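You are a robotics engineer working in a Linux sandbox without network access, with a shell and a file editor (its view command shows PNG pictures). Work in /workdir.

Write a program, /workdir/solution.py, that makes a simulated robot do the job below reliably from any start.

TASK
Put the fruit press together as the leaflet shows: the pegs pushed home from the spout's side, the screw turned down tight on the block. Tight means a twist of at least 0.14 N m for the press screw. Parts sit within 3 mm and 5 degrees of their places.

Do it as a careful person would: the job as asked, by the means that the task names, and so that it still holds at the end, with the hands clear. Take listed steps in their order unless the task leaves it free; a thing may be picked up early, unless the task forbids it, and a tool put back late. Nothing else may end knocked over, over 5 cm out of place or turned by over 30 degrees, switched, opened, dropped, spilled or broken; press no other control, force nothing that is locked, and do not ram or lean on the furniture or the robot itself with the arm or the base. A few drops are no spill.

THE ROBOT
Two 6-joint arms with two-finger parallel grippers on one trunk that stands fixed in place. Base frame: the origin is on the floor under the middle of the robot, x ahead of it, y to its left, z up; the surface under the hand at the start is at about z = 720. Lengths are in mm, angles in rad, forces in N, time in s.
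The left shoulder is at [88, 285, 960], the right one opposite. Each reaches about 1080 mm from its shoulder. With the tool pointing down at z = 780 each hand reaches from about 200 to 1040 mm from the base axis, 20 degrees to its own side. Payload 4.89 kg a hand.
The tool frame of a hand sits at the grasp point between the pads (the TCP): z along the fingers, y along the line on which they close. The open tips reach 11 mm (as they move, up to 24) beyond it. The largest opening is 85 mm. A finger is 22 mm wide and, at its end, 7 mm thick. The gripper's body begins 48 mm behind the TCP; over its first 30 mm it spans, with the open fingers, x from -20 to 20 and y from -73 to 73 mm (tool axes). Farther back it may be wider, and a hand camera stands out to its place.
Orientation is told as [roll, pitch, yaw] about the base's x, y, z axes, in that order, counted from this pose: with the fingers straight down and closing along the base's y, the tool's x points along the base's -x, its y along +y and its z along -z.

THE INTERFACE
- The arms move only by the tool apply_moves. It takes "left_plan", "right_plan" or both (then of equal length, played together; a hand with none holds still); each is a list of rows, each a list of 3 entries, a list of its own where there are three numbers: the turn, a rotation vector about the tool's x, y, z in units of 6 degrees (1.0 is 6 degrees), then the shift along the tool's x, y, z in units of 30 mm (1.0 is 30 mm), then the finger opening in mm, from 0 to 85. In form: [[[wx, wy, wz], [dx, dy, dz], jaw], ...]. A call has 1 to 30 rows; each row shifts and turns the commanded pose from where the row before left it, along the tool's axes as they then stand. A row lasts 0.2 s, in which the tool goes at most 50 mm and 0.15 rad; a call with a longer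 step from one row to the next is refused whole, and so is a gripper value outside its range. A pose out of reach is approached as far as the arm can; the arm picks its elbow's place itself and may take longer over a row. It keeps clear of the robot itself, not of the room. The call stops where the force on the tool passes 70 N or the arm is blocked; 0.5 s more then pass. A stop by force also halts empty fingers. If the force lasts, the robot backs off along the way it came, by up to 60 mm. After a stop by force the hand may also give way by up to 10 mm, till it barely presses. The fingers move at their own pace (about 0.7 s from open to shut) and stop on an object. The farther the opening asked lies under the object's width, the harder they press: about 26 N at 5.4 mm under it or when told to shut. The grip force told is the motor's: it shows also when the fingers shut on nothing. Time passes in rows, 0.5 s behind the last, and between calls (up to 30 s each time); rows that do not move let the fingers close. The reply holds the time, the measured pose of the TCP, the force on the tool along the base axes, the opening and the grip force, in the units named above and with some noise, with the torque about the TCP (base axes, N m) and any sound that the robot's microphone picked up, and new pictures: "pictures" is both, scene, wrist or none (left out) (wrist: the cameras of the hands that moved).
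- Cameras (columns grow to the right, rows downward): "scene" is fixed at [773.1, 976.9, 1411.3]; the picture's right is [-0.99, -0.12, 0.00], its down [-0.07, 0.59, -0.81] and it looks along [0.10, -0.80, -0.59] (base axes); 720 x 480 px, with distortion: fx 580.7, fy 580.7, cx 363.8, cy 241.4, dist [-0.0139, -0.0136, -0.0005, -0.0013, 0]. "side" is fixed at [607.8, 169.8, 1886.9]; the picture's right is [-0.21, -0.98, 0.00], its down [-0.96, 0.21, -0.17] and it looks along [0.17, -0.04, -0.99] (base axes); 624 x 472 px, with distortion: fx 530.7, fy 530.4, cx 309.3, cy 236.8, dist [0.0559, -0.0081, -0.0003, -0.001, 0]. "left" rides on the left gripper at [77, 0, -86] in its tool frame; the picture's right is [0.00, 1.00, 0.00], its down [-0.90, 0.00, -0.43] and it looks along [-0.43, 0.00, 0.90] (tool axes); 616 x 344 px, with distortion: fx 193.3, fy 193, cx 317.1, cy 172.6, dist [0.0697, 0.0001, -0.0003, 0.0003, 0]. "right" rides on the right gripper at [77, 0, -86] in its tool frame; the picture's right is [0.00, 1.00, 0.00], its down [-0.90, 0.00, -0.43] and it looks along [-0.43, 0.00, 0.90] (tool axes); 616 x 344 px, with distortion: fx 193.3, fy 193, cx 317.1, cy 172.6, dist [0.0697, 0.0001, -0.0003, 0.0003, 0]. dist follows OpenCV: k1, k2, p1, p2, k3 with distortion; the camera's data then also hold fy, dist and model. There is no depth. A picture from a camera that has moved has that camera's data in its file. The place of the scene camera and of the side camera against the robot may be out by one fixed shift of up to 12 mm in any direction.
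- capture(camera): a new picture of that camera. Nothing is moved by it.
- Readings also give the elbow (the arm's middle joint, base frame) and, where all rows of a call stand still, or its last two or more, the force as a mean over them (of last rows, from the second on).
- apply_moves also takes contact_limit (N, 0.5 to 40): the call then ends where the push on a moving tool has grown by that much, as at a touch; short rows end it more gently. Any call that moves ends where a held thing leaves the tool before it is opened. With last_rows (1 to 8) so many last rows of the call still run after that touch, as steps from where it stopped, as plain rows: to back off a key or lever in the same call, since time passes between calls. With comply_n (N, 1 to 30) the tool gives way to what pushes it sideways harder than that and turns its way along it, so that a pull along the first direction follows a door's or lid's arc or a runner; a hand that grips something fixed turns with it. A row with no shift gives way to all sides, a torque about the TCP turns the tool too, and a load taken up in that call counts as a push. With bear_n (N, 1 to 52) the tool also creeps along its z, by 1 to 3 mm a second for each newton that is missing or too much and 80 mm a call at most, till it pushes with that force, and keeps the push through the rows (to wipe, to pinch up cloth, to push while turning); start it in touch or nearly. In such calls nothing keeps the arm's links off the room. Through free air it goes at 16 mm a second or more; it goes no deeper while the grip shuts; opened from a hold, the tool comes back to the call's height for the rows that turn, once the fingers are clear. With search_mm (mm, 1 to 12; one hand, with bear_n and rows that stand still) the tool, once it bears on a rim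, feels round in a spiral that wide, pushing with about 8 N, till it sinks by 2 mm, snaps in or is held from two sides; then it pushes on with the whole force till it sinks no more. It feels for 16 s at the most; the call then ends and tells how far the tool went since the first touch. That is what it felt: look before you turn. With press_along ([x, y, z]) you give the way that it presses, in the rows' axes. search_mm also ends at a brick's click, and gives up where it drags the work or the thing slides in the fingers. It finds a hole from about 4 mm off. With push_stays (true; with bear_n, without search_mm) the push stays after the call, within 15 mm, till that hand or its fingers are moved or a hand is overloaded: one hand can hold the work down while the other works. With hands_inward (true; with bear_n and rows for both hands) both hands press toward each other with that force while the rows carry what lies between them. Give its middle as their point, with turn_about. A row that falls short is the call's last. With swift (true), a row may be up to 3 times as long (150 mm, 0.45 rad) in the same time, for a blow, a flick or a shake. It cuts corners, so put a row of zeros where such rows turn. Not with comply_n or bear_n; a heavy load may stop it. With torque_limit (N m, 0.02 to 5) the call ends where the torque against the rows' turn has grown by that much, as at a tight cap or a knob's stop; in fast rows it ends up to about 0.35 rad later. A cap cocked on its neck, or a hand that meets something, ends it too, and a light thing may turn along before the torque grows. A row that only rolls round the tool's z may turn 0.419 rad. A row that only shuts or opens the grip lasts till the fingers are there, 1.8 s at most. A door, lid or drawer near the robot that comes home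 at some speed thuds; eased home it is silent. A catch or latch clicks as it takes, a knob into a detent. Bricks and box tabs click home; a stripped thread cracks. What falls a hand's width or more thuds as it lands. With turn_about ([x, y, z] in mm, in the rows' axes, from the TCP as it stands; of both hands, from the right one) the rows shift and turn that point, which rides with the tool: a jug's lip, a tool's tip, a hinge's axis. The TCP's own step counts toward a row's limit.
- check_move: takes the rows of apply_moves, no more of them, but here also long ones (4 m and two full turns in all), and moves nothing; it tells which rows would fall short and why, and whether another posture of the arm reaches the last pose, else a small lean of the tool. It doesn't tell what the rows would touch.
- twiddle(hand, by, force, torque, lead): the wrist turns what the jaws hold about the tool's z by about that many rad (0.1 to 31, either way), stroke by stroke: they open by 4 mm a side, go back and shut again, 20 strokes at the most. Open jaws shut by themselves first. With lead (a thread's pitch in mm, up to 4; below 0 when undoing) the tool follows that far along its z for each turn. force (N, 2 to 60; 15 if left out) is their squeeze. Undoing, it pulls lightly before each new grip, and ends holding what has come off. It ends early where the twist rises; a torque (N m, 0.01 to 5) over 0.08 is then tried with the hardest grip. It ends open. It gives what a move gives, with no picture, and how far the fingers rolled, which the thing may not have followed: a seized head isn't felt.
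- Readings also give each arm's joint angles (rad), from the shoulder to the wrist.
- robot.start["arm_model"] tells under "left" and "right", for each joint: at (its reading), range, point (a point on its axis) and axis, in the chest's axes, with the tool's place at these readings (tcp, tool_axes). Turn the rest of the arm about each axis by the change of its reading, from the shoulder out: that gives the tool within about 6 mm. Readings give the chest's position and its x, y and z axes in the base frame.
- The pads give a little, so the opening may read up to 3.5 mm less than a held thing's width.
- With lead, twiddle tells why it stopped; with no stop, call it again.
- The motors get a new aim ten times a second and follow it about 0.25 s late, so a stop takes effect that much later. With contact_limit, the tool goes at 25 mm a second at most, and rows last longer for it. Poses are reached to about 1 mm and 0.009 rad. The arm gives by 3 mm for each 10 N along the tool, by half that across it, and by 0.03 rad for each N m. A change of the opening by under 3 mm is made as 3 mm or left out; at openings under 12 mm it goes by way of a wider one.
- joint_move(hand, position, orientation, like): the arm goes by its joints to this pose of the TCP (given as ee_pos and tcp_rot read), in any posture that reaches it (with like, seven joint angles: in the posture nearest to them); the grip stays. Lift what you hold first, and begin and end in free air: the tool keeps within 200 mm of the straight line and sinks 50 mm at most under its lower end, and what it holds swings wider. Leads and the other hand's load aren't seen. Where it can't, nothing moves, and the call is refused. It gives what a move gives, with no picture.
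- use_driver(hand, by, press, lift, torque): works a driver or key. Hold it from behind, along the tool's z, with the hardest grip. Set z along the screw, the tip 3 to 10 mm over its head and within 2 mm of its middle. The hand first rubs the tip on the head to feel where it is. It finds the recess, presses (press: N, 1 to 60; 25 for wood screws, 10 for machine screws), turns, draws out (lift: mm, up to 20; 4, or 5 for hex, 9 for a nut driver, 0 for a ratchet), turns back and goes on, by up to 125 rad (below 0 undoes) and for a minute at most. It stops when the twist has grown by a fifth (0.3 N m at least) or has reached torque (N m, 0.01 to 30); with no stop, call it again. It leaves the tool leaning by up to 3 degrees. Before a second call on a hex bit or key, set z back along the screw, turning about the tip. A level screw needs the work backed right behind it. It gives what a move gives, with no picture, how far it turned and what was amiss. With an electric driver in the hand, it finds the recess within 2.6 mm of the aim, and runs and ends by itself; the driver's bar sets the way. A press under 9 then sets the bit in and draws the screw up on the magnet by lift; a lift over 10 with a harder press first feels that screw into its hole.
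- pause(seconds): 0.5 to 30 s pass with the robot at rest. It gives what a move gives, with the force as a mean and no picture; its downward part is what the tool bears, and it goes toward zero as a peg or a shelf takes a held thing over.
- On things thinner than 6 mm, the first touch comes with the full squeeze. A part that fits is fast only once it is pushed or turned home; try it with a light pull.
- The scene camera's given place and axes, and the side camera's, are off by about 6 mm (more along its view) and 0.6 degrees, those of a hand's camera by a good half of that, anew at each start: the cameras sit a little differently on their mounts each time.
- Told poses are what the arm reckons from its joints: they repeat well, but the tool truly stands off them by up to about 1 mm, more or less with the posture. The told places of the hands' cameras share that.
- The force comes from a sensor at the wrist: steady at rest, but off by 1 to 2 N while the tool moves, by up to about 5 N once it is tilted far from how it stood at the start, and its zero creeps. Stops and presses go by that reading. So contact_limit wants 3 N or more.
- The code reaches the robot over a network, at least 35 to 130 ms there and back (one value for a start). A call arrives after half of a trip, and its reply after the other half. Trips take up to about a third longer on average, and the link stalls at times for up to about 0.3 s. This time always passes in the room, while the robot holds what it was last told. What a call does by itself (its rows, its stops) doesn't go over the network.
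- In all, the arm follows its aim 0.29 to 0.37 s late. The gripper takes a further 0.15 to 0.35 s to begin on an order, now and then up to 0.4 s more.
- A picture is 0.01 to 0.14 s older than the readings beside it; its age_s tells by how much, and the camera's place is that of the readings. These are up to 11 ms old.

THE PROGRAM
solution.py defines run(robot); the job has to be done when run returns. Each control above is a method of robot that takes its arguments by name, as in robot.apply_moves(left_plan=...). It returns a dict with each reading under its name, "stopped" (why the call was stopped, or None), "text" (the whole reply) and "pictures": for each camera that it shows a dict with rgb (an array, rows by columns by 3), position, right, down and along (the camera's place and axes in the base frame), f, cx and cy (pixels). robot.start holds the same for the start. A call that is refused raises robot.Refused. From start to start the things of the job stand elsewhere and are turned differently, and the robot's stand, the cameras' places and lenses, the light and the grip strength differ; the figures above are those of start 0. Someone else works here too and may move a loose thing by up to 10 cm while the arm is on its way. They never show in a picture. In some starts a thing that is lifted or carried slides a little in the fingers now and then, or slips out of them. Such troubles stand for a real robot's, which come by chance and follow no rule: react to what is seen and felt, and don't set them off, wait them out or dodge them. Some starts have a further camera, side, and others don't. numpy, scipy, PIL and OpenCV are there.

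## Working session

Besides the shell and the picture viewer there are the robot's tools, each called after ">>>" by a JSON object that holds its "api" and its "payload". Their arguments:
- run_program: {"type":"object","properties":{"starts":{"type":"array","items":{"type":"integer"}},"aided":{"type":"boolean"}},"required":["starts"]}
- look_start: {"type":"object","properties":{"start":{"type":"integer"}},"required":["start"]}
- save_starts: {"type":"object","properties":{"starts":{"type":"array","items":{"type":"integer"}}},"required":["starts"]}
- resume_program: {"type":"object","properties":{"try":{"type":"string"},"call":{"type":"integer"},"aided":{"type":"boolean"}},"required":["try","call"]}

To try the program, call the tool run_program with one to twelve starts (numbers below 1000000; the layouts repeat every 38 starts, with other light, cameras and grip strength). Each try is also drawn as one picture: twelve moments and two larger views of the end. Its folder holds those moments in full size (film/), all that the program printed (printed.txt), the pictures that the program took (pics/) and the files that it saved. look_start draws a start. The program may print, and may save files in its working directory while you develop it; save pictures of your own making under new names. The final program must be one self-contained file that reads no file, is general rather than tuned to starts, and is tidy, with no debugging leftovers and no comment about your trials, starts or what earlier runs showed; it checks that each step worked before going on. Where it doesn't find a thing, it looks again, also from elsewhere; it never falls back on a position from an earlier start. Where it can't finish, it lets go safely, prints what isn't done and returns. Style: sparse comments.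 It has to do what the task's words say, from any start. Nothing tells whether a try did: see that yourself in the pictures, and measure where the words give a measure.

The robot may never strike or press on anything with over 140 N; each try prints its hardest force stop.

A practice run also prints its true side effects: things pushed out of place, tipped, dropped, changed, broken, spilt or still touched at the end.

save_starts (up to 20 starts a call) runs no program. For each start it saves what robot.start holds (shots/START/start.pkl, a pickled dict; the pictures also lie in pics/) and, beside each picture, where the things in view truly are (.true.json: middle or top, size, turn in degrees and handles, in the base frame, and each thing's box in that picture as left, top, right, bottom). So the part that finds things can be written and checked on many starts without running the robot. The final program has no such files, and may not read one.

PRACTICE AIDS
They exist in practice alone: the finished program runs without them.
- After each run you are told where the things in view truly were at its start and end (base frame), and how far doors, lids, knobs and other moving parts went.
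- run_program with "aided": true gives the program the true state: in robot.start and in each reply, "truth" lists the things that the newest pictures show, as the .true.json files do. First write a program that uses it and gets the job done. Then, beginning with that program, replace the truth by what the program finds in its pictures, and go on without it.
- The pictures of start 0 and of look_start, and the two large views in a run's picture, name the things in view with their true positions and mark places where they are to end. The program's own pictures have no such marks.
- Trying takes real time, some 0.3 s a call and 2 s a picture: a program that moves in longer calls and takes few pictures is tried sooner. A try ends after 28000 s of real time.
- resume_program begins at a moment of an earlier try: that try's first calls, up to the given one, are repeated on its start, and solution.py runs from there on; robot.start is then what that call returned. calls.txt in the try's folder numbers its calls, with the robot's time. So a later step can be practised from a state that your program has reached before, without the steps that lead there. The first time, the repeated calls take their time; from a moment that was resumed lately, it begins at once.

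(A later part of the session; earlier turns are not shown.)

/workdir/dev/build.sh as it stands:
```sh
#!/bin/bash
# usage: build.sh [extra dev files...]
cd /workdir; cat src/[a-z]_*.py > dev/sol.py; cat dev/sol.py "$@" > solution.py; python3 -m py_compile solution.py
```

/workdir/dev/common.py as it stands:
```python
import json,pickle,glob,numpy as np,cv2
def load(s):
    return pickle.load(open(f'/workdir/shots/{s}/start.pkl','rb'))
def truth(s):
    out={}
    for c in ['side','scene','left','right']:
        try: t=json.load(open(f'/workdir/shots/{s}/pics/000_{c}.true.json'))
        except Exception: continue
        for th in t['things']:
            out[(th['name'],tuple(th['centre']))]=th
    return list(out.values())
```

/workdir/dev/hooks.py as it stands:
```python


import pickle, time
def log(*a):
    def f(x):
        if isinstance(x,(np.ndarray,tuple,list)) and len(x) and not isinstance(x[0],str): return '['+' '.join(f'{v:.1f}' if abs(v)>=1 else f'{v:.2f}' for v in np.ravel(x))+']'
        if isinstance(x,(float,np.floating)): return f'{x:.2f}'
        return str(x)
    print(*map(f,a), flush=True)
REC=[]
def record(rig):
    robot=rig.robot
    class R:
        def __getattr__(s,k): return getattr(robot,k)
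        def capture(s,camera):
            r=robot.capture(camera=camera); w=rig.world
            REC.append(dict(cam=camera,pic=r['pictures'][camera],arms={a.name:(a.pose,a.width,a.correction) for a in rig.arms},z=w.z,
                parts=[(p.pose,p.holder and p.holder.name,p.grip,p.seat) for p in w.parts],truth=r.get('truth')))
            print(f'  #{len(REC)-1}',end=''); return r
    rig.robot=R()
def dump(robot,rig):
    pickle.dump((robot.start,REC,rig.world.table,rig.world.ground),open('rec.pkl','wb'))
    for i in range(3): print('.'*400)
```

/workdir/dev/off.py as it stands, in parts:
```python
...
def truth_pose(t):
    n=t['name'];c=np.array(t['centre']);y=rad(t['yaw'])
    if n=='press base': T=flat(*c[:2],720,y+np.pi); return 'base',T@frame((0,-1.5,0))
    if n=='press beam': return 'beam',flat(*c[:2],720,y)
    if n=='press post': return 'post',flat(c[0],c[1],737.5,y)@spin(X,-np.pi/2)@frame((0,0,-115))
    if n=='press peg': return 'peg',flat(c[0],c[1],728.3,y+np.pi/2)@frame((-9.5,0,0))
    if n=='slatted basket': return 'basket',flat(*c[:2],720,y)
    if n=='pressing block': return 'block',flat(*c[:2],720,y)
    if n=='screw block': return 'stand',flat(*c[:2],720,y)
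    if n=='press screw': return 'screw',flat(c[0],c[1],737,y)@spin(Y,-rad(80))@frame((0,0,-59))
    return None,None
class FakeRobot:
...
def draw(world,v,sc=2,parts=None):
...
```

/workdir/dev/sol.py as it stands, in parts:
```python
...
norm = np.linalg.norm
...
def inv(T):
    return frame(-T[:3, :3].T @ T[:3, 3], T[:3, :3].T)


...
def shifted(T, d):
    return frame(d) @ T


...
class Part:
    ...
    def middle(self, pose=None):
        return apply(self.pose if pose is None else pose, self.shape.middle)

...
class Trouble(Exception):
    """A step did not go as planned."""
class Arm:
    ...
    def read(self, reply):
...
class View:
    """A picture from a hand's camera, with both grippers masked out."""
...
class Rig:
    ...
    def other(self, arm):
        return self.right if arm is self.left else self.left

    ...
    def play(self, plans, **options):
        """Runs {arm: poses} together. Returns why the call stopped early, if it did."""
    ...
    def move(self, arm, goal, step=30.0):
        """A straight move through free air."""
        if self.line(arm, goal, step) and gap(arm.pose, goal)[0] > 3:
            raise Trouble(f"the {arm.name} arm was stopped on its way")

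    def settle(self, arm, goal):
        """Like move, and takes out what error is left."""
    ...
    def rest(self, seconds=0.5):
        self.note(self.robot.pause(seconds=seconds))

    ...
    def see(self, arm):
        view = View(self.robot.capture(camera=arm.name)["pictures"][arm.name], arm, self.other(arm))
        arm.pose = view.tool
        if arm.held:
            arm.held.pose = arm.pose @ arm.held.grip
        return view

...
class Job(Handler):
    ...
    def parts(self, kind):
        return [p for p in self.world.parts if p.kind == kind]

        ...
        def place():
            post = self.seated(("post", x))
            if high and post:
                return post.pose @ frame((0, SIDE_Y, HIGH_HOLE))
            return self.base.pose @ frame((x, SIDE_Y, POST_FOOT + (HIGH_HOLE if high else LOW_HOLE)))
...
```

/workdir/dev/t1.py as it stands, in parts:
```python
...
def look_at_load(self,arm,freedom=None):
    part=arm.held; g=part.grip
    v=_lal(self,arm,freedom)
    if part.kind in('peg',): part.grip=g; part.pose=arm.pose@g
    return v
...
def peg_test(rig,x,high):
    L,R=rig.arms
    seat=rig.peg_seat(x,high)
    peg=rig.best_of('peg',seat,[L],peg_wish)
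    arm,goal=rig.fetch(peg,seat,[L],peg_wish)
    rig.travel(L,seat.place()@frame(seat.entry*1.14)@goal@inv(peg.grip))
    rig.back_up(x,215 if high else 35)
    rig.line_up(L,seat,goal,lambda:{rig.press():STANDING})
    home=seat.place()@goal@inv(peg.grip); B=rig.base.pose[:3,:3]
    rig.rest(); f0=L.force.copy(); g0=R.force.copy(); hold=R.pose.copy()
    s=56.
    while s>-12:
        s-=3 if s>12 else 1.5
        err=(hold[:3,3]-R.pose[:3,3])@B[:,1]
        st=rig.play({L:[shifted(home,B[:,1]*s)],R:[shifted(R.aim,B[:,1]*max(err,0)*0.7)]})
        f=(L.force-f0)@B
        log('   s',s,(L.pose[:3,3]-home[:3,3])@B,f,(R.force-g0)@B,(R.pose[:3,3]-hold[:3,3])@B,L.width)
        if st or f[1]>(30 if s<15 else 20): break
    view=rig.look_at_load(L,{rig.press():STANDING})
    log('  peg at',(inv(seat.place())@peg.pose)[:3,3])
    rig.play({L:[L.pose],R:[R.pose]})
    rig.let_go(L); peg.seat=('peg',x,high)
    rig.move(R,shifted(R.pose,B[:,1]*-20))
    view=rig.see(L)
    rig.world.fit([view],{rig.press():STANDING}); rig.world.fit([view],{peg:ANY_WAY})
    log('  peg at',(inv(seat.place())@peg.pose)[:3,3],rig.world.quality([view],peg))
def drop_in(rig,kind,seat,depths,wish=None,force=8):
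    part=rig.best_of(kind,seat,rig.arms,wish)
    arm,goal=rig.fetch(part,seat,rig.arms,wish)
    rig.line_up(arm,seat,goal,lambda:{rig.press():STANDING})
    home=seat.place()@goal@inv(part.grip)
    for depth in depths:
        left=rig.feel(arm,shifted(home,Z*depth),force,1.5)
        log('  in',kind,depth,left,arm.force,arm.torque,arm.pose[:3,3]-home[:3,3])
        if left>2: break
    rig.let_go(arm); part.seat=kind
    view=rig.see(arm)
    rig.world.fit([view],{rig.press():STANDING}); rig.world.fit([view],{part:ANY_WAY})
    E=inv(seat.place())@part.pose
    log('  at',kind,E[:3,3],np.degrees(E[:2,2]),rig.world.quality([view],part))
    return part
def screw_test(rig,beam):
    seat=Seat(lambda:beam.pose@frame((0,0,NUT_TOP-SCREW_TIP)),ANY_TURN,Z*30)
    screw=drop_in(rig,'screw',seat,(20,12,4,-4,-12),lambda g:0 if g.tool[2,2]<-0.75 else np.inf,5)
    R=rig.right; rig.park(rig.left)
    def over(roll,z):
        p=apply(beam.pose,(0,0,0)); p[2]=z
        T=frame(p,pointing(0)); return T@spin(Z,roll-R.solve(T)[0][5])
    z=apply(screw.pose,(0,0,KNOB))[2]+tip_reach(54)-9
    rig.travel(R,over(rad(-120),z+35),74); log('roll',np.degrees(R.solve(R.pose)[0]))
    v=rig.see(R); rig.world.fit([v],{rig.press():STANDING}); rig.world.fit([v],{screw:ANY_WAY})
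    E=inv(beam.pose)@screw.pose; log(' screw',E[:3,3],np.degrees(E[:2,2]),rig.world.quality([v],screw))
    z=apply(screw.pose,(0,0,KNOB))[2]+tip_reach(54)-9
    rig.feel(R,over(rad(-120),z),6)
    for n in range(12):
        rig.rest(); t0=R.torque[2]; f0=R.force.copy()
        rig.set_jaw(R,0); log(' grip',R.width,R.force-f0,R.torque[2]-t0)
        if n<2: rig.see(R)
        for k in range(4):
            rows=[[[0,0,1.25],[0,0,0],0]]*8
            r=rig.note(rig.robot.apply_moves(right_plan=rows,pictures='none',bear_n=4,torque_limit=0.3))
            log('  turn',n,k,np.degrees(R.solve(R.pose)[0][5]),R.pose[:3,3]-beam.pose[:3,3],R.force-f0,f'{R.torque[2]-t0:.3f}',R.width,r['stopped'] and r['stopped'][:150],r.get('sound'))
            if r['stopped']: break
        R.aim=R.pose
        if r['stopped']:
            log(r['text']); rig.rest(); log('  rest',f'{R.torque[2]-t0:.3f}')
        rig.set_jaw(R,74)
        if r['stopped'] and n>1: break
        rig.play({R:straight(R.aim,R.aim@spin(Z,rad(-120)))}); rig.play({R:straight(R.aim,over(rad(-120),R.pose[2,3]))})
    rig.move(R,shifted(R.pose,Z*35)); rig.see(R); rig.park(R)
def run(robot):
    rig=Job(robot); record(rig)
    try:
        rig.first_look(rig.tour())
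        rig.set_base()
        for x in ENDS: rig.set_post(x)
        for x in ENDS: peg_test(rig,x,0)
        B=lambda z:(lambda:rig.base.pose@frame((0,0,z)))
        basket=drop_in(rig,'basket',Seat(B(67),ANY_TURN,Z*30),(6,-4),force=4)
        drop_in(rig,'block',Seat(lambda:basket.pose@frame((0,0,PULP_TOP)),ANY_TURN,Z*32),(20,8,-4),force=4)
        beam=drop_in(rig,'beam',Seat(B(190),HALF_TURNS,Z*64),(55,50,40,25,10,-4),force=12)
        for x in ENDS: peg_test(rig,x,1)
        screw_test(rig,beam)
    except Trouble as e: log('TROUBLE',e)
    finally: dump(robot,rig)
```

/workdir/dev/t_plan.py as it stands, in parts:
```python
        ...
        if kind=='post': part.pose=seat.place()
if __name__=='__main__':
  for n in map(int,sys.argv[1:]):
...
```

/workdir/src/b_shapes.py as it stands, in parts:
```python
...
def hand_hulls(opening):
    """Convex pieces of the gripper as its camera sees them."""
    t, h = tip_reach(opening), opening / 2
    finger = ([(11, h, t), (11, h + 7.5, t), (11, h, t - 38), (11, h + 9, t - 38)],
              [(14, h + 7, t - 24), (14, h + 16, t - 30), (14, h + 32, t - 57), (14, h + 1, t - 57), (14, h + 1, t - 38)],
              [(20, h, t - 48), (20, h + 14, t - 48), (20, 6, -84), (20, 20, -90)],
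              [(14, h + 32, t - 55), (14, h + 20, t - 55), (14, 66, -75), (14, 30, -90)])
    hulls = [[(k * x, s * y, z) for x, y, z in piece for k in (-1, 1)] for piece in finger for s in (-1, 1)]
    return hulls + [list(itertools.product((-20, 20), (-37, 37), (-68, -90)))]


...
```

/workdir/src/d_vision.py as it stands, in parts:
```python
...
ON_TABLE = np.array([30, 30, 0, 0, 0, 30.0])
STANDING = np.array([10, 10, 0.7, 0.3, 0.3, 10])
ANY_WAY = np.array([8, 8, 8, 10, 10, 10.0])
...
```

```bash
cd /workdir && sed -i "s/for i in range(3): print('.'\*400)/print('.'*2700)/" dev/hooks.py; f=runs/009_start5/printed.txt; n=$(grep -n 'backing' $f | head -1 | cut -d: -f1); sed -n "$((n-5)),\$p" $f | awk '/^   s /{k++; if ($2+0>44 || $2+0<3 || k%4==0) print "s",$2,$3,$4,$5,$6,$7,$8; next} {print}' | grep -v '^\.\|^left_\|^right_\|^chest\|stop: stopped in row . (.* hand): the force' | cut -c1-115 | head -230
```

```text
take peg left 33.22 [-24.0 40.3 111.4 69.4 98.0 20.3]
  #36  confirm peg 2.56 0.00 0.93 14.34
  closed 17.30 [-0.30 0.00 -0.30] [-0.24 -0.64 0.28]
  lifted 17.30 [0.40 -0.40 -0.80] [0.04 0.02 0.05]
  #37  in hand peg [-3.2 0.34 3.7] [-0.13 0.48 -0.08] 1.00 10.75
  backing [21.1 22.6 24.0 13.1 -1.0] [-0.80 -2.2 -0.20] [-0.10 -0.33 0.42]
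  #38  in hand peg [-7.1 -0.61 7.2] [0.30 -3.3 0.71] 0.58 11.15
  line up [0.84 -3.6 -0.36] 11.34 0.86 [0.72 20.8]
  #39  in hand peg [-4.3 -2.2 4.7] [1.1 -0.93 1.7] 0.54 10.65
  line up [-0.12 -1.1 -0.26] 1.03 0.28 [0.76 21.7]
  #40  in hand peg [-1.5 -1.7 2.5] [0.93 2.5 1.4] 0.39 10.14
  line up [-0.07 -0.58 -0.32] 0.70 0.37 [0.74 21.6]
s 53.00 [-0.30 52.8 -0.43] [0.78 0.49 -0.40]
s 50.00 [-0.24 50.5 -0.63] [0.73 0.80 0.10]
s 47.00 [0.32 47.5 -0.43] [0.91 1.4 -0.70]
s 44.00 [0.25 44.3 -0.54] [2.4 1.3 0.10]
s 32.00 [-0.02 32.3 -0.65] [4.0 2.1 -0.19]
s 20.00 [0.29 20.3 -0.37] [3.1 1.6 0.00]
s 9.50 [0.38 10.0 0.52] [2.7 1.9 0.10]
s 3.50 [0.45 3.8 0.21] [2.9 2.0 -0.40]
s 2.00 [0.16 2.5 0.21] [2.8 3.0 0.11]
s 0.50 [0.15 2.4 0.21] [2.3 4.7 0.31]
s -1.00 [0.16 1.8 0.41] [1.5 8.5 0.61]
s -2.50 [0.33 0.95 0.41] [0.23 11.7 1.1]
s -4.00 [0.22 0.86 0.31] [0.97 13.9 3.4]
s -5.50 [0.53 0.21 0.31] [-0.86 18.6 3.6]
s -7.00 [0.51 0.11 0.31] [0.93 21.1 1.4]
s -8.50 [0.75 -0.33 0.21] [-1.9 25.6 4.1]
s -10.00 [1.0 -0.67 0.31] [-2.1 29.2 3.8]
s -11.50 [1.1 -0.88 0.31] [-0.86 32.8 2.8]
  #41  in hand peg [-1.6 0.12 0.72] [-0.03 0.40 0.02] 1.00 2.65
  peg at [-0.59 -0.69 -0.67]
  #42  peg at [-1.1 -0.46 -0.87] [0.97 6.0]
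take peg left 33.05 [-17.7 37.5 118.8 69.3 97.5 19.1]
  #43  confirm peg 2.87 0.01 0.89 14.34
  closed 17.30 [0.70 -0.40 -0.30] [0.16 0.68 -0.85]
  lifted 17.30 [0.20 -0.30 -1.3] [0.02 -0.02 0.05]
  #44  in hand peg [-4.4 -0.07 5.8] [0.06 -0.08 0.16] 0.97 9.60
  backing [21.1 22.6 24.0 19.3 -1.0] [-0.30 -0.60 -0.10] [-0.15 -0.84 -0.45]
  #45  in hand peg [-3.5 -0.24 5.5] [0.13 0.75 0.25] 0.77 10.51
  line up [-0.32 -0.07 0.41] 7.90 0.13 [0.65 28.8]
  #46  in hand peg [-1.4 -0.15 4.0] [0.06 3.5 0.10] 0.70 10.30
  line up [-0.48 0.93 0.28] 1.22 0.23 [0.69 29.6]
  #47  in hand peg [-1.6 -0.12 4.5] [0.01 3.7 -0.09] 0.79 9.27
  line up [0.34 -0.45 0.03] 0.46 0.44 [0.68 30.8]
s 53.00 [0.11 53.7 0.67] [-0.53 -0.12 1.00]
s 50.00 [0.06 50.7 0.57] [-0.41 -0.04 0.50]
s 47.00 [0.47 47.4 0.77] [-0.28 0.14 0.40]
s 38.00 [0.27 38.1 0.55] [-0.38 0.16 0.20]
s 26.00 [0.33 26.5 0.73] [-0.34 0.46 0.00]
s 14.00 [0.07 14.2 0.52] [-0.49 0.08 -0.20]
s 6.50 [0.51 7.2 0.41] [-0.56 0.29 0.50]
s 2.00 [0.33 2.7 0.20] [-0.45 0.37 0.50]
s 0.50 [-0.06 0.10 0.49] [-0.40 0.06 0.40]
s -1.00 [0.21 -0.75 0.49] [-0.88 0.23 0.30]
s -2.50 [0.06 -2.4 0.19] [-0.96 0.35 0.40]
s -4.00 [-0.06 -2.5 0.19] [-0.04 3.7 0.11]
s -5.50 [0.10 -4.2 0.59] [-2.0 5.7 0.61]
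s -7.00 [0.23 -4.6 0.39] [-2.4 8.4 0.41]
s -8.50 [0.08 -5.6 0.59] [-2.7 10.3 0.71]
s -10.00 [-0.09 -6.1 0.58] [-1.5 12.9 0.72]
s -11.50 [0.01 -6.1 0.58] [-2.9 17.3 1.8]
s -13.00 [0.19 -6.2 0.48] [-3.5 20.2 1.2]
  #48  in hand peg [0.23 0.06 0.35] [-0.01 2.4 0.01] 1.00 2.65
  peg at [1.3 -2.4 0.10]
  #49  peg at [1.2 -2.9 -2.3] [0.97 5.6]
take basket right 47.97 [2.0 64.8 39.1 90.0 90.0 9.0]
  #50  confirm basket 0.40 0.09 0.90 12.24
  closed 8.40 [-0.60 0.50 0.20] [-0.17 -0.82 0.17]
  lifted 8.40 [-0.10 0.30 -3.3] [-0.17 -0.04 -0.03]
  #51  in hand basket [-0.96 1.0 0.57] [0.05 0.32 -0.02] 0.90 13.89
  #52  in hand basket [-0.36 0.21 0.44] [-0.07 -0.31 -0.01] 0.83 13.85
  line up [0.89 0.26 0.04] 8.25 1.19 [0.91 25.9]
  #53  in hand basket [0.05 -0.02 0.02] [0.01 0.06 -0.00] 0.80 13.85
  line up [-0.25 0.19 -0.56] 1.61 0.41 [0.90 24.4]
  #54  in hand basket [-0.02 0.04 0.07] [-0.05 -0.01 -0.00] 0.80 13.85
  line up [-0.06 -0.24 -0.19] 1.09 0.63 [0.90 25.9]
  #55  in hand basket [-0.00 0.00 0.04] [0.01 0.04 -0.00] 0.80 13.76
  line up [-0.07 0.09 0.04] 0.68 0.37 [0.91 25.9]
  in basket 6 0.25 [-0.70 0.80 -2.7] [-0.23 -0.15 0.00] [-0.06 -0.09 6.2]
  in basket -4 3.43 [-0.70 0.50 -1.1] [-0.02 -0.13 0.02] [0.24 0.01 -0.57]
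  #56  at basket [0.41 -0.07 0.64] [-0.36 -0.70] [0.79 11.8]
take block right 39.47 [7.9 50.8 73.4 90.0 90.0 -59.7]
  #57  confirm block 1.55 0.04 0.94 14.60
  closed 33.10 [0.00 0.10 0.90] [0.25 0.51 0.55]
  lifted 33.10 [0.00 0.50 -1.3] [-0.07 0.01 -0.03]
  #58  in hand block [1.5 0.46 -0.96] [0.00 -2.7 0.02] 0.77 15.70
  #59  in hand block [0.16 0.11 1.5] [0.21 8.5 -0.05] 0.87 4.46
  line up [0.37 -0.95 0.09] 7.97 8.24 [0.81 28.6]
  #60  in hand block [2.9 -0.02 -1.7] [-0.01 2.8 -0.00] 1.00 3.73
  line up [-0.23 0.24 -0.01] 5.22 2.87 [0.86 30.3]
  #61  in hand block [0.03 -0.13 0.20] [0.00 0.38 -0.01] 1.00 4.24
  line up [0.21 0.11 0.22] 0.44 0.35 [0.87 30.3]
  in block 20 2.09 [-0.30 1.1 0.70] [-0.06 0.04 -0.01] [-0.49 0.35 22.0]
  #62  at block [-1.8 3.5 20.0] [-0.59 -0.36] [0.34 5.5]
take beam left 46.48 [25.4 41.1 95.8 96.7 76.6 63.1]
  #63  confirm beam 0.04 0.00 0.95 36.79
  closed 48.00 [-1.2 0.90 0.40] [0.10 0.19 0.10]
  lifted 48.00 [0.50 0.50 -2.8] [-0.09 0.06 -0.04]
  #64  in hand beam [-0.34 0.03 0.50] [0.08 0.30 0.09] 0.80 30.87
  #65  in hand beam [-0.05 0.02 0.32] [0.06 0.20 0.02] 0.79 28.91
  line up [0.35 -0.18 -0.00] 8.34 0.77 [0.75 2.8]
  #66  in hand beam [-0.02 -0.00 -0.01] [0.08 0.03 0.02] 0.77 28.96
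  line up [-0.49 0.12 -0.00] 0.53 0.10 [0.75 2.8]
  in beam 55 1.91 [1.2 1.2 2.2] [-0.22 0.44 -0.01] [-0.67 0.47 56.7]
  in beam 50 0.43 [0.30 0.70 3.1] [-0.15 0.49 -0.06] [0.43 0.07 50.0]
  in beam 40 9.68 [1.3 0.50 0.00] [-0.13 0.30 -0.03] [0.53 0.87 49.6]
  #67  at beam [-1.6 -0.09 48.5] [5.1 0.51] [0.83 36.5]
aside peg [732.4 135.2 728.9] [732.0 136.0 729.2]
take peg left 40.90 [-14.4 48.1 82.5 90.0 90.0 72.2]
  #68  confirm peg 0.60 0.00 0.88 15.38
  closed 16.80 [0.20 0.80 0.10] [-0.06 -0.02 0.43]
  lifted 16.80 [0.40 0.00 -0.60] [0.01 0.05 -0.04]
  #69  in hand peg [-4.7 -0.03 4.1] [0.01 -1.0 0.02] 1.00 12.32
  #70  in hand peg [-4.8 0.10 4.3] [-0.03 -0.95 -0.01] 1.00 12.46
   stop: stopped in row 10 (left hand): the force on the tool changed by as much as was asked; the commanded pose n
  down 4.60 [0.80 0.20 0.40]
  #71  confirm peg 0.80 0.01 0.90 15.71
take peg left 32.02 [-19.6 45.9 96.1 74.6 105.9 44.8]
  #72  confirm peg 1.52 0.00 0.90 14.42
  closed 17.30 [0.50 -0.70 -0.70] [-0.27 0.05 0.30]
  lifted 17.30 [0.30 0.40 -1.2] [0.02 0.00 0.01]
  #73  in hand peg [-4.1 -0.02 5.5] [0.03 0.02 0.11] 1.00 11.04
  backing [24.0 24.0 24.0 24.0 22.5] [-0.60 -0.70 -0.30] [0.40 0.71 -0.32]
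  #74  in hand peg [0.38 0.73 -6.1] [-0.31 -3.2 -0.58] 0.61 8.64
  line up [-1.1 0.52 -0.02] 7.17 0.08 [0.83 31.7]
  #75  in hand peg [1.1 0.89 -6.0] [-0.39 -1.5 -0.76] 0.84 7.88
  line up [0.09 -0.21 0.03] 0.56 0.14 [0.76 30.8]
s 53.00 [-0.07 53.1 0.30] [0.38 -0.17 0.30]
s 50.00 [0.19 49.7 -0.12] [-0.05 0.31 0.00]
s 47.00 [0.26 46.4 0.15] [-0.18 0.14 -0.50]
s 35.00 [-0.14 34.1 -0.15] [0.61 -0.60 -0.30]
s 23.00 [-0.07 22.2 -0.64] [-0.26 0.25 -0.00]
s 11.00 [0.22 10.4 -0.43] [0.12 -0.52 -0.20]
s 5.00 [-0.44 3.9 -0.39] [0.26 -0.25 -0.10]
s 2.00 [-0.35 1.3 -0.21] [0.74 0.18 0.31]
s 0.50 [0.19 -0.27 -0.52] [0.60 0.52 -0.79]
s -1.00 [-0.36 -1.8 -0.64] [0.43 0.14 -0.39]
s -2.50 [0.23 -3.7 -0.45] [-0.01 0.51 -0.50]
s -4.00 [-0.44 -4.7 -0.66] [0.17 0.38 -0.30]
s -5.50 [0.29 -6.5 -0.57] [0.25 0.88 -0.49]
s -7.00 [0.21 -7.6 -0.38] [0.02 2.5 -0.68]
s -8.50 [-0.10 -8.8 -0.29] [-0.34 4.1 -0.27]
s -10.00 [-0.19 -10.0 -0.60] [0.08 4.8 0.84]
s -11.50 [-0.03 -10.3 -0.50] [-0.16 6.4 0.15]
s -13.00 [0.20 -10.7 -0.60] [-1.0 9.3 0.06]
  #76  in hand peg [-1.0 0.02 0.79] [0.00 0.89 0.02] 1.00 2.65
  peg at [0.43 -10.2 0.44]
  #77  peg at [-2.2 5.2 7.2] [0.72 6.8]
aside peg [659.7 -223.9 728.9] [636.0 -296.0 729.2]
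take peg right 41.02 [4.6 36.6 106.2 90.0 90.0 30.2]
  #78  confirm peg 0.57 0.00 0.96 14.80
  closed 16.80 [0.10 0.40 0.40] [-0.08 -0.34 0.23]
  lifted 16.80 [-0.30 0.60 -0.80] [-0.10 -0.05 -0.04]
  #79  in hand peg [-4.2 0.45 4.9] [-0.13 -1.1 -0.10] 1.00 12.15
  #80  in hand peg [-4.6 0.43 2.8] [-0.06 -9.2 -0.31] 0.76 12.92
   stop: stopped in row 10 (right hand): the force on the tool changed by as much as was asked; the commanded pose 
  down 4.86 [0.40 -0.30 1.8]
  #81  confirm peg 0.59 0.00 0.93 15.38
take peg left 27.64 [-51.0 67.7 51.8 72.1 114.5 52.2]
  #82  confirm peg 2.60 0.00 0.96 13.06
  closed 16.80 [0.50 -0.50 -0.80] [0.33 0.10 -0.47]
  lifted 16.80 [0.60 -0.30 -1.8] [0.06 -0.03 0.08]
  #83  in hand peg [-11.1 0.80 10.8] [-0.41 -8.0 -0.50] 0.59 10.81
  backing [24.0 24.0 24.0 24.0 22.8] [-1.1 -1.8 0.10] [0.99 -0.31 1.2]
  #84  in hand peg [0.11 -0.12 -1.8] [0.08 0.18 0.10] 0.36 7.74
  line up [0.63 3.5 0.35] 4.43 1.54 [0.15 29.4]
  #85  in hand peg [0.26 0.08 -4.3] [-0.08 -1.7 -0.07] 0.60 4.65
  line up [-0.60 3.0 0.35] 3.07 0.98 [0.07 30.5]
  #86  in hand peg [-5.5 -0.34 4.1] [0.16 -4.4 0.20] 0.50 6.57
  line up [-0.93 1.8 0.02] 2.20 0.42 [0.11 29.5]
  #87  in hand peg [0.08 -0.34 1.6] [0.23 2.9 0.34] 0.57 6.89
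  line up [-0.78 1.4 -0.06] 1.91 0.41 [0.15 29.6]
  #88  in hand peg [0.07 0.00 2.1] [0.01 3.5 0.02] 0.61 7.00
  line up [0.14 2.8 -0.09] 2.78 0.71 [0.13 30.4]
s 53.00 [-0.72 53.1 0.45] [0.00 -0.00 0.50]
s 50.00 [-0.19 50.3 0.14] [0.32 1.2 0.70]
s 47.00 [-0.68 47.3 0.53] [0.24 1.4 0.60]
s 44.00 [-0.46 45.5 0.73] [-1.1 5.6 1.8]
s 32.00 [-1.5 34.6 0.40] [-2.0 9.2 2.2]
  #89  in hand peg [-1.1 -0.36 2.5] [0.21 1.7 0.23] 1.00 5.99
  peg at [-1.4 31.9 0.75]
  #90  peg at [-1.7 32.2 3.8] [0.04 7.6]
aside screw [897.9 -369.7 736.8] [900.0 -368.0 738.4]
take screw right 46.98 [-3.6 69.3 37.7 90.0 90.0 37.9]
  #91  confirm screw 2.19 0.02 0.55 21.13
  closed 57.60 [-0.50 0.10 0.70] [0.66 -0.21 -0.18]
  lifted 57.60 [0.30 0.40 -2.3] [-0.03 0.01 -0.03]
  #92  in hand screw [-3.3 0.03 4.7] [0.03 -0.18 -0.34] 0.48 22.30
  #93  in hand screw [-0.58 0.33 0.48] [-0.06 1.1 0.28] 0.58 22.12
  down 0.43 [0.00 0.60 -1.2]
  #94  confirm screw 3.99 0.01 0.69 22.15
take screw right 32.89 [9.9 71.0 43.4 95.6 134.7 82.1]
  #95  confirm screw 1.30 0.02 0.67 16.00
  closed 58.10 [0.70 2.5 2.0] [-0.86 0.27 -0.26]
  lifted 58.10 [0.40 3.0 -0.70] [-0.10 0.08 0.02]
  #96  in hand screw [-1.3 0.64 1.5] [-0.33 0.15 0.19] 0.77 17.00
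  #97  in hand screw [3.6 1.3 -4.4] [-0.62 1.8 0.44] 0.51 12.84
  line up [1.3 -0.48 0.66] 9.96 1.75 [0.00 9.9]
  #98  in hand screw [0.85 0.23 -1.5] [-0.08 0.12 0.06] 0.48 10.60
  line up [-0.23 -0.61 0.91] 0.96 0.38 [0.11 6.3]
  #99  in hand screw [0.32 -0.09 -0.22] [0.02 0.16 -0.02] 0.47 10.49
  line up [-0.57 -0.09 1.1] 1.03 0.49 [0.00 6.1]
  #100  in hand screw [0.07 -0.01 -0.01] [-0.05 0.15 0.03] 0.44 10.43
  line up [-0.36 -0.52 0.92] 1.10 0.28 [0.00 5.4]
  #101  in hand screw [-0.02 0.20 -0.04] [-0.05 0.02 0.04] 0.43 10.25
  line up [-0.18 -0.53 0.88] 1.04 0.53 [0.00 5.6]
  in screw 20 1.54 [-0.20 -0.40 -2.0] [0.06 -0.05 -0.11] [-0.94 1.1 20.6]
  in screw 12 0.94 [-0.40 -0.40 -1.7] [0.04 -0.08 -0.15] [0.46 -0.63 11.5]
  in screw 4 0.70 [0.10 -0.40 -2.0] [0.06 -0.02 -0.09] [-0.44 0.47 4.3]
  in screw -4 2.43 [-1.3 -1.2 0.30] [0.15 -0.07 -0.16] [-0.14 -0.83 -1.7]
  #102  at screw [-0.85 -8.3 0.60] [0.06 2.0] [0.15 10.2]
roll [20.5 29.1 54.3 90.0 90.0 78.7]
  #103 screw [0.60 -8.2 17.3] [-0.58 2.4] [0.05 11.1]
 grip 0.00 [0.00 -0.20 -0.60] 0.01
  #104  turn 0 0 18.77 [0.34 0.62 129.1] [-0.20 0.50 -0.50] 0.000 0.00 None None
  turn 0 1 -41.35 [0.54 0.82 118.2] [0.30 -0.10 0.10] 0.000 0.00 None None
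  turn 0 2 -101.31 [0.44 0.62 106.5] [-0.10 0.30 0.20] 0.010 0.00 None None
  turn 0 3 -160.98 [0.64 0.72 97.6] [0.00 0.40 -0.50] 0.000 0.00 None None
 grip 0.00 [0.00 0.00 0.20] 0.00
  #105  turn 1 0 18.93 [-0.06 0.52 84.1] [-0.20 0.20 0.20] 0.020 0.00 None None
  turn 1 1 -41.35 [-0.26 0.52 73.1] [0.50 -0.30 0.40] 0.000 0.00 None None
  turn 1 2 -100.90 [-0.36 0.32 60.7] [0.50 0.10 0.60] 0.000 0.00 None None
  turn 1 3 -161.06 [-0.26 0.42 50.0] [0.40 -0.20 0.60] 0.010 0.00 None None
 grip 0.00 [-0.20 0.40 0.10] 0.01
  turn 2 0 19.07 [-0.26 0.42 37.8] [-0.10 -0.60 -0.40] 0.010 0.00 None None
  turn 2 1 -41.49 [0.14 0.62 33.6] [0.20 1.1 3.4] 0.030 0.00 None None
  turn 2 2 -101.32 [-0.56 0.52 32.9] [-1.0 0.20 3.9] 0.050 0.00 None None
  turn 2 3 -161.16 [-0.76 1.1 33.3] [-1.3 0.60 4.7] 0.040 0.00 None None
 grip 0.00 [-6.3 -1.0 20.9] 0.05
```

```bash
cd /workdir && cat > dev/rec.py <<'E'
from off import *
class Rec:
    def __init__(s,run,cls=None):
        s.start,s.R,s.table,s.ground=pickle.load(open(f'/workdir/runs/{run}/rec.pkl','rb'))
        s.rig=(cls or Job)(FakeRobot(s.start)); s.w=s.rig.world; s.w.table,s.w.ground=s.table,s.ground
    def at(s,k):
        e=s.R[k]; rig=s.rig; s.w.z=e['z']
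        for a in rig.arms: a.pose,a.width,a.correction=e['arms'][a.name]; a.held=None
        arm=rig.left if e['cam']=='left' else rig.right
        v=View(e['pic'],arm,rig.other(arm)); arm.pose=v.tool
        for p,(pose,holder,grip,seat) in zip(s.w.parts,e['parts']):
            p.pose,p.grip,p.seat=pose,grip,seat; p.holder=None
            if holder:
                p.holder=rig.left if holder=='left' else rig.right; p.holder.held=p; p.pose=p.holder.pose@grip
        s.arm=arm; s.truth=e['truth']
        return v
NAMES={'base':'press base','beam':'press beam','post':'press post','peg':'press peg','basket':'slatted basket','block':'pressing block','stand':'screw block','screw':'press screw'}
def true_of(truth,p):
    th=truth['things'] if isinstance(truth,dict) else truth
    c=[t for t in th or [] if t['name']==NAMES[p.kind]]
    return min(c,key=lambda t:norm(np.array(t['centre'])-p.middle())) if c else None
if __name__=='__main__':
    r=Rec(sys.argv[1]); sc=float(sys.argv[2]); x0,y0,x1,y1=map(int,sys.argv[3].split(',')); cols=int(sys.argv[4]); ims=[]
    for k in map(int,sys.argv[5:]):
        v=r.at(k); im=draw(r.w,v,sc)[int(y0*sc):int(y1*sc),int(x0*sc):int(x1*sc)].copy()
        cv2.putText(im,str(k),(3,16),0,0.6,(0,255,255),2); ims.append(im)
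    while len(ims)%cols: ims.append(ims[0]*0)
    cv2.imwrite('/workdir/dev/v/a.png',np.vstack([np.hstack(ims[i:i+cols]) for i in range(0,len(ims),cols)]))
E
cd dev; python3 - <<'E'
from rec import *
for run,ks in (('009_start5',[37,38,40,41,44,47,51,55,58,59,60,61,62,64,65,66,67,68,69,73,74,83,92,96,97]),('009_start4',range(14,44))):
    r=Rec(run)
    for k in ks:
        v=r.at(k); p=r.arm.held; out=[]
        for p in ([p] if p else [])+([r.w.parts[0]] if run[-1]=='5' else [q for q in r.w.parts if q.kind=='peg' and not q.holder and (lambda t:t and norm(t['centre']-q.middle())>3)(true_of(r.truth,q))]):
            t=true_of(r.truth,p) if p.pose is not None else None
            if t: out.append(f"{p.kind}{'(h)' if p.holder else ''} err {np.round(p.middle()-t['centre'],1)} tilt {t['tilt']}")
        if out: print(k,*out)
E
```

```text
37 peg(h) err [ 0.8  0.1 -0.6] tilt 90 base err [-0.   0.8  1. ] tilt 0
38 peg(h) err [ 0.2 -1.2  0.5] tilt 90 base err [-0.   0.8  1. ] tilt 0
40 peg(h) err [ 0.  -0.9  0.2] tilt 90 base err [-0.9 -2.5  0.5] tilt 0
41 peg(h) err [ 0.  -0.9  0.3] tilt 90 base err [-1.  -2.   0.2] tilt 0
44 peg(h) err [1.8 0.7 0.8] tilt 90 base err [ 0.5 -1.   0.6] tilt 0
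47 peg(h) err [ 1.  -1.4  0.5] tilt 90 base err [-0.3 -0.1  1.2] tilt 0
51 basket(h) err [-0.5 -1.2  0.4] tilt 0 base err [-0.3 -0.2  1.3] tilt 0
55 basket(h) err [ 0.2  1.  -0.4] tilt 1 base err [ 0.  -0.3  0.5] tilt 0
58 block(h) err [ 1.3 -1.5  0.9] tilt 0 base err [ 0.1 -0.   0.2] tilt 0
59 block(h) err [ 0.6 -0.3  1.5] tilt 3 base err [ 0.1 -0.   0.2] tilt 0
60 block(h) err [-0.3  0.5  0.7] tilt 6 base err [ 0.1 -0.6  0.3] tilt 0
61 block(h) err [-2.7  1.8  1.8] tilt 9 base err [ 0.  -0.5  0.3] tilt 0
62 base err [ 0.3 -0.4  0.5] tilt 0
64 beam(h) err [0.2 0.9 0.8] tilt 1 base err [ 0.2 -0.4  0.5] tilt 0
65 beam(h) err [ 0.2  0.3 -0.4] tilt 1 base err [ 0.2 -0.4  0.5] tilt 0
66 beam(h) err [ 0.6  0.  -0.6] tilt 0 base err [ 0.5 -0.6  0.5] tilt 0
67 base err [ 0.  -0.5  0.5] tilt 0
68 base err [ 1.  -0.2  1.7] tilt 0
69 peg(h) err [-0.7 -0.3  0.3] tilt 90 base err [ 1.  -0.2  1.7] tilt 0
73 peg(h) err [1.8 1.2 0.9] tilt 90 base err [ 1.  -0.2  1.7] tilt 0
74 peg(h) err [ 0.4 -1.1  0.2] tilt 91 base err [ 1.  -0.2  1.7] tilt 0
83 peg(h) err [2.4 0.4 0.5] tilt 90 base err [-0.7 -0.9 -0.5] tilt 0
92 screw(h) err [ 0.9  0.  -0.7] tilt 80 base err [28.   5.2  0.8] tilt 0
96 screw(h) err [ 0.6  0.8 -1.2] tilt 80 base err [28.   5.2  0.8] tilt 0
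97 screw(h) err [ 0.2  1.8 -0.8] tilt 5 base err [28.   5.2  0.8] tilt 0
15 screw(h) err [-0.3  0.7  0. ] tilt 80
16 screw(h) err [ 0.8  1.5 -2.8] tilt 81
19 peg(h) err [-0.4  1.  -0. ] tilt 90
20 peg(h) err [ 0.4  0.5 -0.3] tilt 90
23 base(h) err [-0.5  1.7  1.2] tilt 1
24 base(h) err [-0.6  0.5  0.2] tilt 1
27 post(h) err [ 0.7  1.1 -0.9] tilt 90
28 post(h) err [0.7 0.3 0.2] tilt 0
29 post(h) err [ 1.9 -2.  -1. ] tilt 1
32 post(h) err [ 0.2  0.8 -1.1] tilt 90
33 post(h) err [ 0.2 -0.1 -0.3] tilt 1
34 post(h) err [ 1.1 -1.4 -0.3] tilt 1
35 post(h) err [ 1.6 -2.  -0.4] tilt 2
38 peg(h) err [ 0.7 -0.9 -0. ] tilt 90
39 peg(h) err [ 0.8 -0.4 -0.6] tilt 90
40 peg(h) err [ 0.7 -0.7 -0.6] tilt 90
41 peg(h) err [ 1.   0.1 -0.4] tilt 89
43 peg err [ -4.7 -63.5   0.3] tilt 90
```

```bash
cd /workdir/dev; python3 rec.py 009_start5 1.5 100,0,540,344 2 55 65 66 67; python3 - <<'E'
from rec import *
for run,ks in (('009_start5',[31,35,38,42,49,55,62,66,67]),('009_start4',[30,36,38,42])):
    r=Rec(run)
    for k in ks:
        r.at(k); th=r.truth['things'] if isinstance(r.truth,dict) else r.truth
        print(k,[(t['centre'],t['tilt'],t['yaw']) for t in th if t['name'] in('press post','press base') and t['centre'][2]>750])
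E
```

```text
31 [([674.0, -49.0, 764.0], 0, -170.0), ([765.0, -34.0, 853.0], 0, -170.0)]
35 [([674.0, -48.0, 764.0], 0, -171.0), ([584.0, -64.0, 853.0], 0, -170.0), ([764.0, -34.0, 853.0], 0, -170.0)]
38 [([674.0, -48.0, 764.0], 0, -171.0), ([583.0, -64.0, 853.0], 0, -170.0), ([764.0, -34.0, 853.0], 0, -170.0)]
42 [([674.0, -49.0, 764.0], 0, -171.0), ([584.0, -64.0, 853.0], 0, -171.0), ([765.0, -37.0, 853.0], 0, -171.0)]
49 [([674.0, -51.0, 764.0], 0, -170.0), ([584.0, -68.0, 853.0], 0, -170.0), ([765.0, -37.0, 853.0], 0, -170.0)]
55 [([674.0, -51.0, 764.0], 0, -170.0), ([584.0, -68.0, 853.0], 0, -170.0), ([765.0, -37.0, 853.0], 0, -170.0)]
62 [([674.0, -51.0, 764.0], 0, -170.0), ([584.0, -68.0, 853.0], 0, -170.0), ([765.0, -37.0, 853.0], 0, -170.0)]
66 [([674.0, -51.0, 764.0], 0, -170.0), ([584.0, -68.0, 853.0], 0, -170.0), ([765.0, -37.0, 853.0], 0, -170.0)]
67 [([674.0, -51.0, 764.0], 0, -170.0), ([584.0, -68.0, 853.0], 0, -170.0), ([765.0, -37.0, 853.0], 0, -171.0)]
30 [([691.0, -89.0, 764.0], 0, -160.0), ([778.0, -58.0, 853.0], 0, -160.0)]
36 [([691.0, -89.0, 764.0], 0, -160.0), ([605.0, -121.0, 853.0], 0, -160.0), ([778.0, -58.0, 853.0], 0, -160.0)]
38 [([691.0, -89.0, 764.0], 0, -160.0), ([605.0, -121.0, 853.0], 0, -160.0), ([778.0, -58.0, 853.0], 0, -160.0)]
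42 [([693.0, -91.0, 764.0], 0, -162.0), ([606.0, -121.0, 853.0], 0, -162.0), ([781.0, -63.0, 853.0], 0, -162.0)]
```

View /workdir/dev/v/a.png

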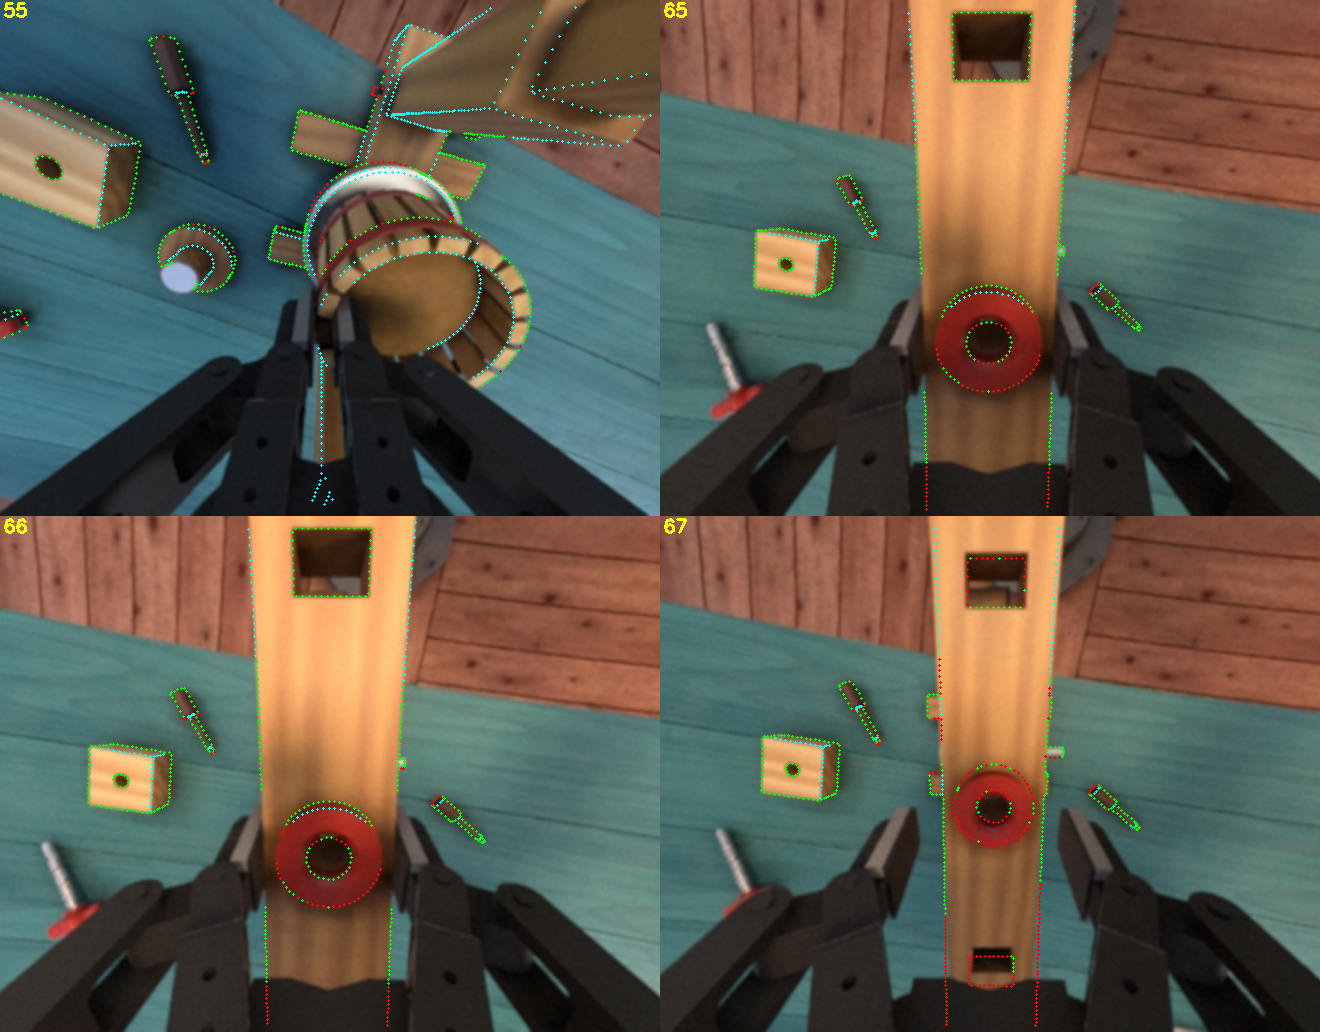

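```bash
cd /workdir && python3 - <<'E'
p='src/b_shapes.py'; s=open(p).read()
s=s.replace("itertools.product((-20, 20), (-37, 37), (-68, -90))","itertools.product((-22, 22), (-37, 37), (-54, -90))")
open(p,'w').write(s)
p='src/d_vision.py'; s=open(p).read()
s=s.replace("STANDING = np.array([10, 10, 0.7, 0.3, 0.3, 10])","STANDING = np.array([3, 3, 0, 0, 0, 3.0])")
open(p,'w').write(s)
p='dev/t1.py'; s=open(p).read()
s=s.replace("if part.kind in('peg',): part.grip=g","if part.kind not in('base',): part.grip=g")
s=s.replace("s-=3 if s>12 else 1.5","s-=(3 if s>45 else 10) if s>12 else 1.5").replace("f[1]>(30 if s<15 else 20)","f[1]>(20 if s<15 else 12)").replace("while s>-12","while s>-20")
s=s.replace('''    rig.play({L:[L.pose],R:[R.pose]})
''','''    for ds in (2,4,6,8,10,12,14,16,12,8):
        rig.play({L:[shifted(home,B[:,1]*(s+ds))]}); log('   pull',s+ds,(L.pose[:3,3]-home[:3,3])@B,(L.force-f0)@B)
    rig.play({L:[L.pose],R:[R.pose]})
''')
s=s.replace('''    home=seat.place()@goal@inv(part.grip)
''','''    home=seat.place()@goal@inv(part.grip)
    if kind=='beam':
        B=rig.base.pose[:3,:3]
        for d in ((0,50,0),(100,-50,0)):
            rig.move(arm,shifted(home,B@d+Z*70)); rig.see(arm)
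        rig.move(arm,shifted(home,Z*70)); good=[]
        for d in [(0,y) for y in (0,-1,1,-2,2,-3,3)]+[(x,0) for x in (-1,1,-2,2,-3,3)]:
            T=shifted(home,B@(*d,0)); rig.settle(arm,shifted(T,Z*61)); rig.rest(); f0,t0=arm.force,arm.torque; out=[]
            for h in (59,58,57,56,55,54,53,52,51):
                rig.play({arm:[shifted(T,Z*h)]})
                if arm.force[2]-f0[2]>2: break
            rig.rest(); log('  probe',d,h,(arm.pose[:3,3]-home[:3,3])@B,(arm.force-f0)@B,(arm.torque-t0)@B*10)
            if h==51: good.append(d)
            rig.move(arm,shifted(T,Z*61))
        if good: home=shifted(home,B@(*np.mean(good,0),0))
        rig.settle(arm,shifted(home,Z*61))
''')
s=s.replace("(55,50,40,25,10,-4),force=12","(55,50,40,25,10,-4),force=15")
s=s.replace("    rig=Job(robot); record(rig)\n","""    rig=Job(robot); record(rig)
    note=rig.note
    def n2(r):
        if r.get('sound') or 'sound' in r['text'] or 'click' in r['text']: log('SOUND',[l for l in r['text'].split('\\n') if 'sound' in l or 'click' in l])
        return note(r)
    rig.note=n2
""")
s=s.replace("            log(r['text']); rig.rest()","            rig.rest()").replace("log(' grip',R.width,R.force-f0,R.torque[2]-t0)","log(' grip',R.width,R.force-f0,R.torque[2]-t0)\n        if R.width<30: raise Trouble('no knob')")
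open(p,'w').write(s)
E
dev/build.sh dev/hooks.py dev/t1.py
```

```text
(no output)
```

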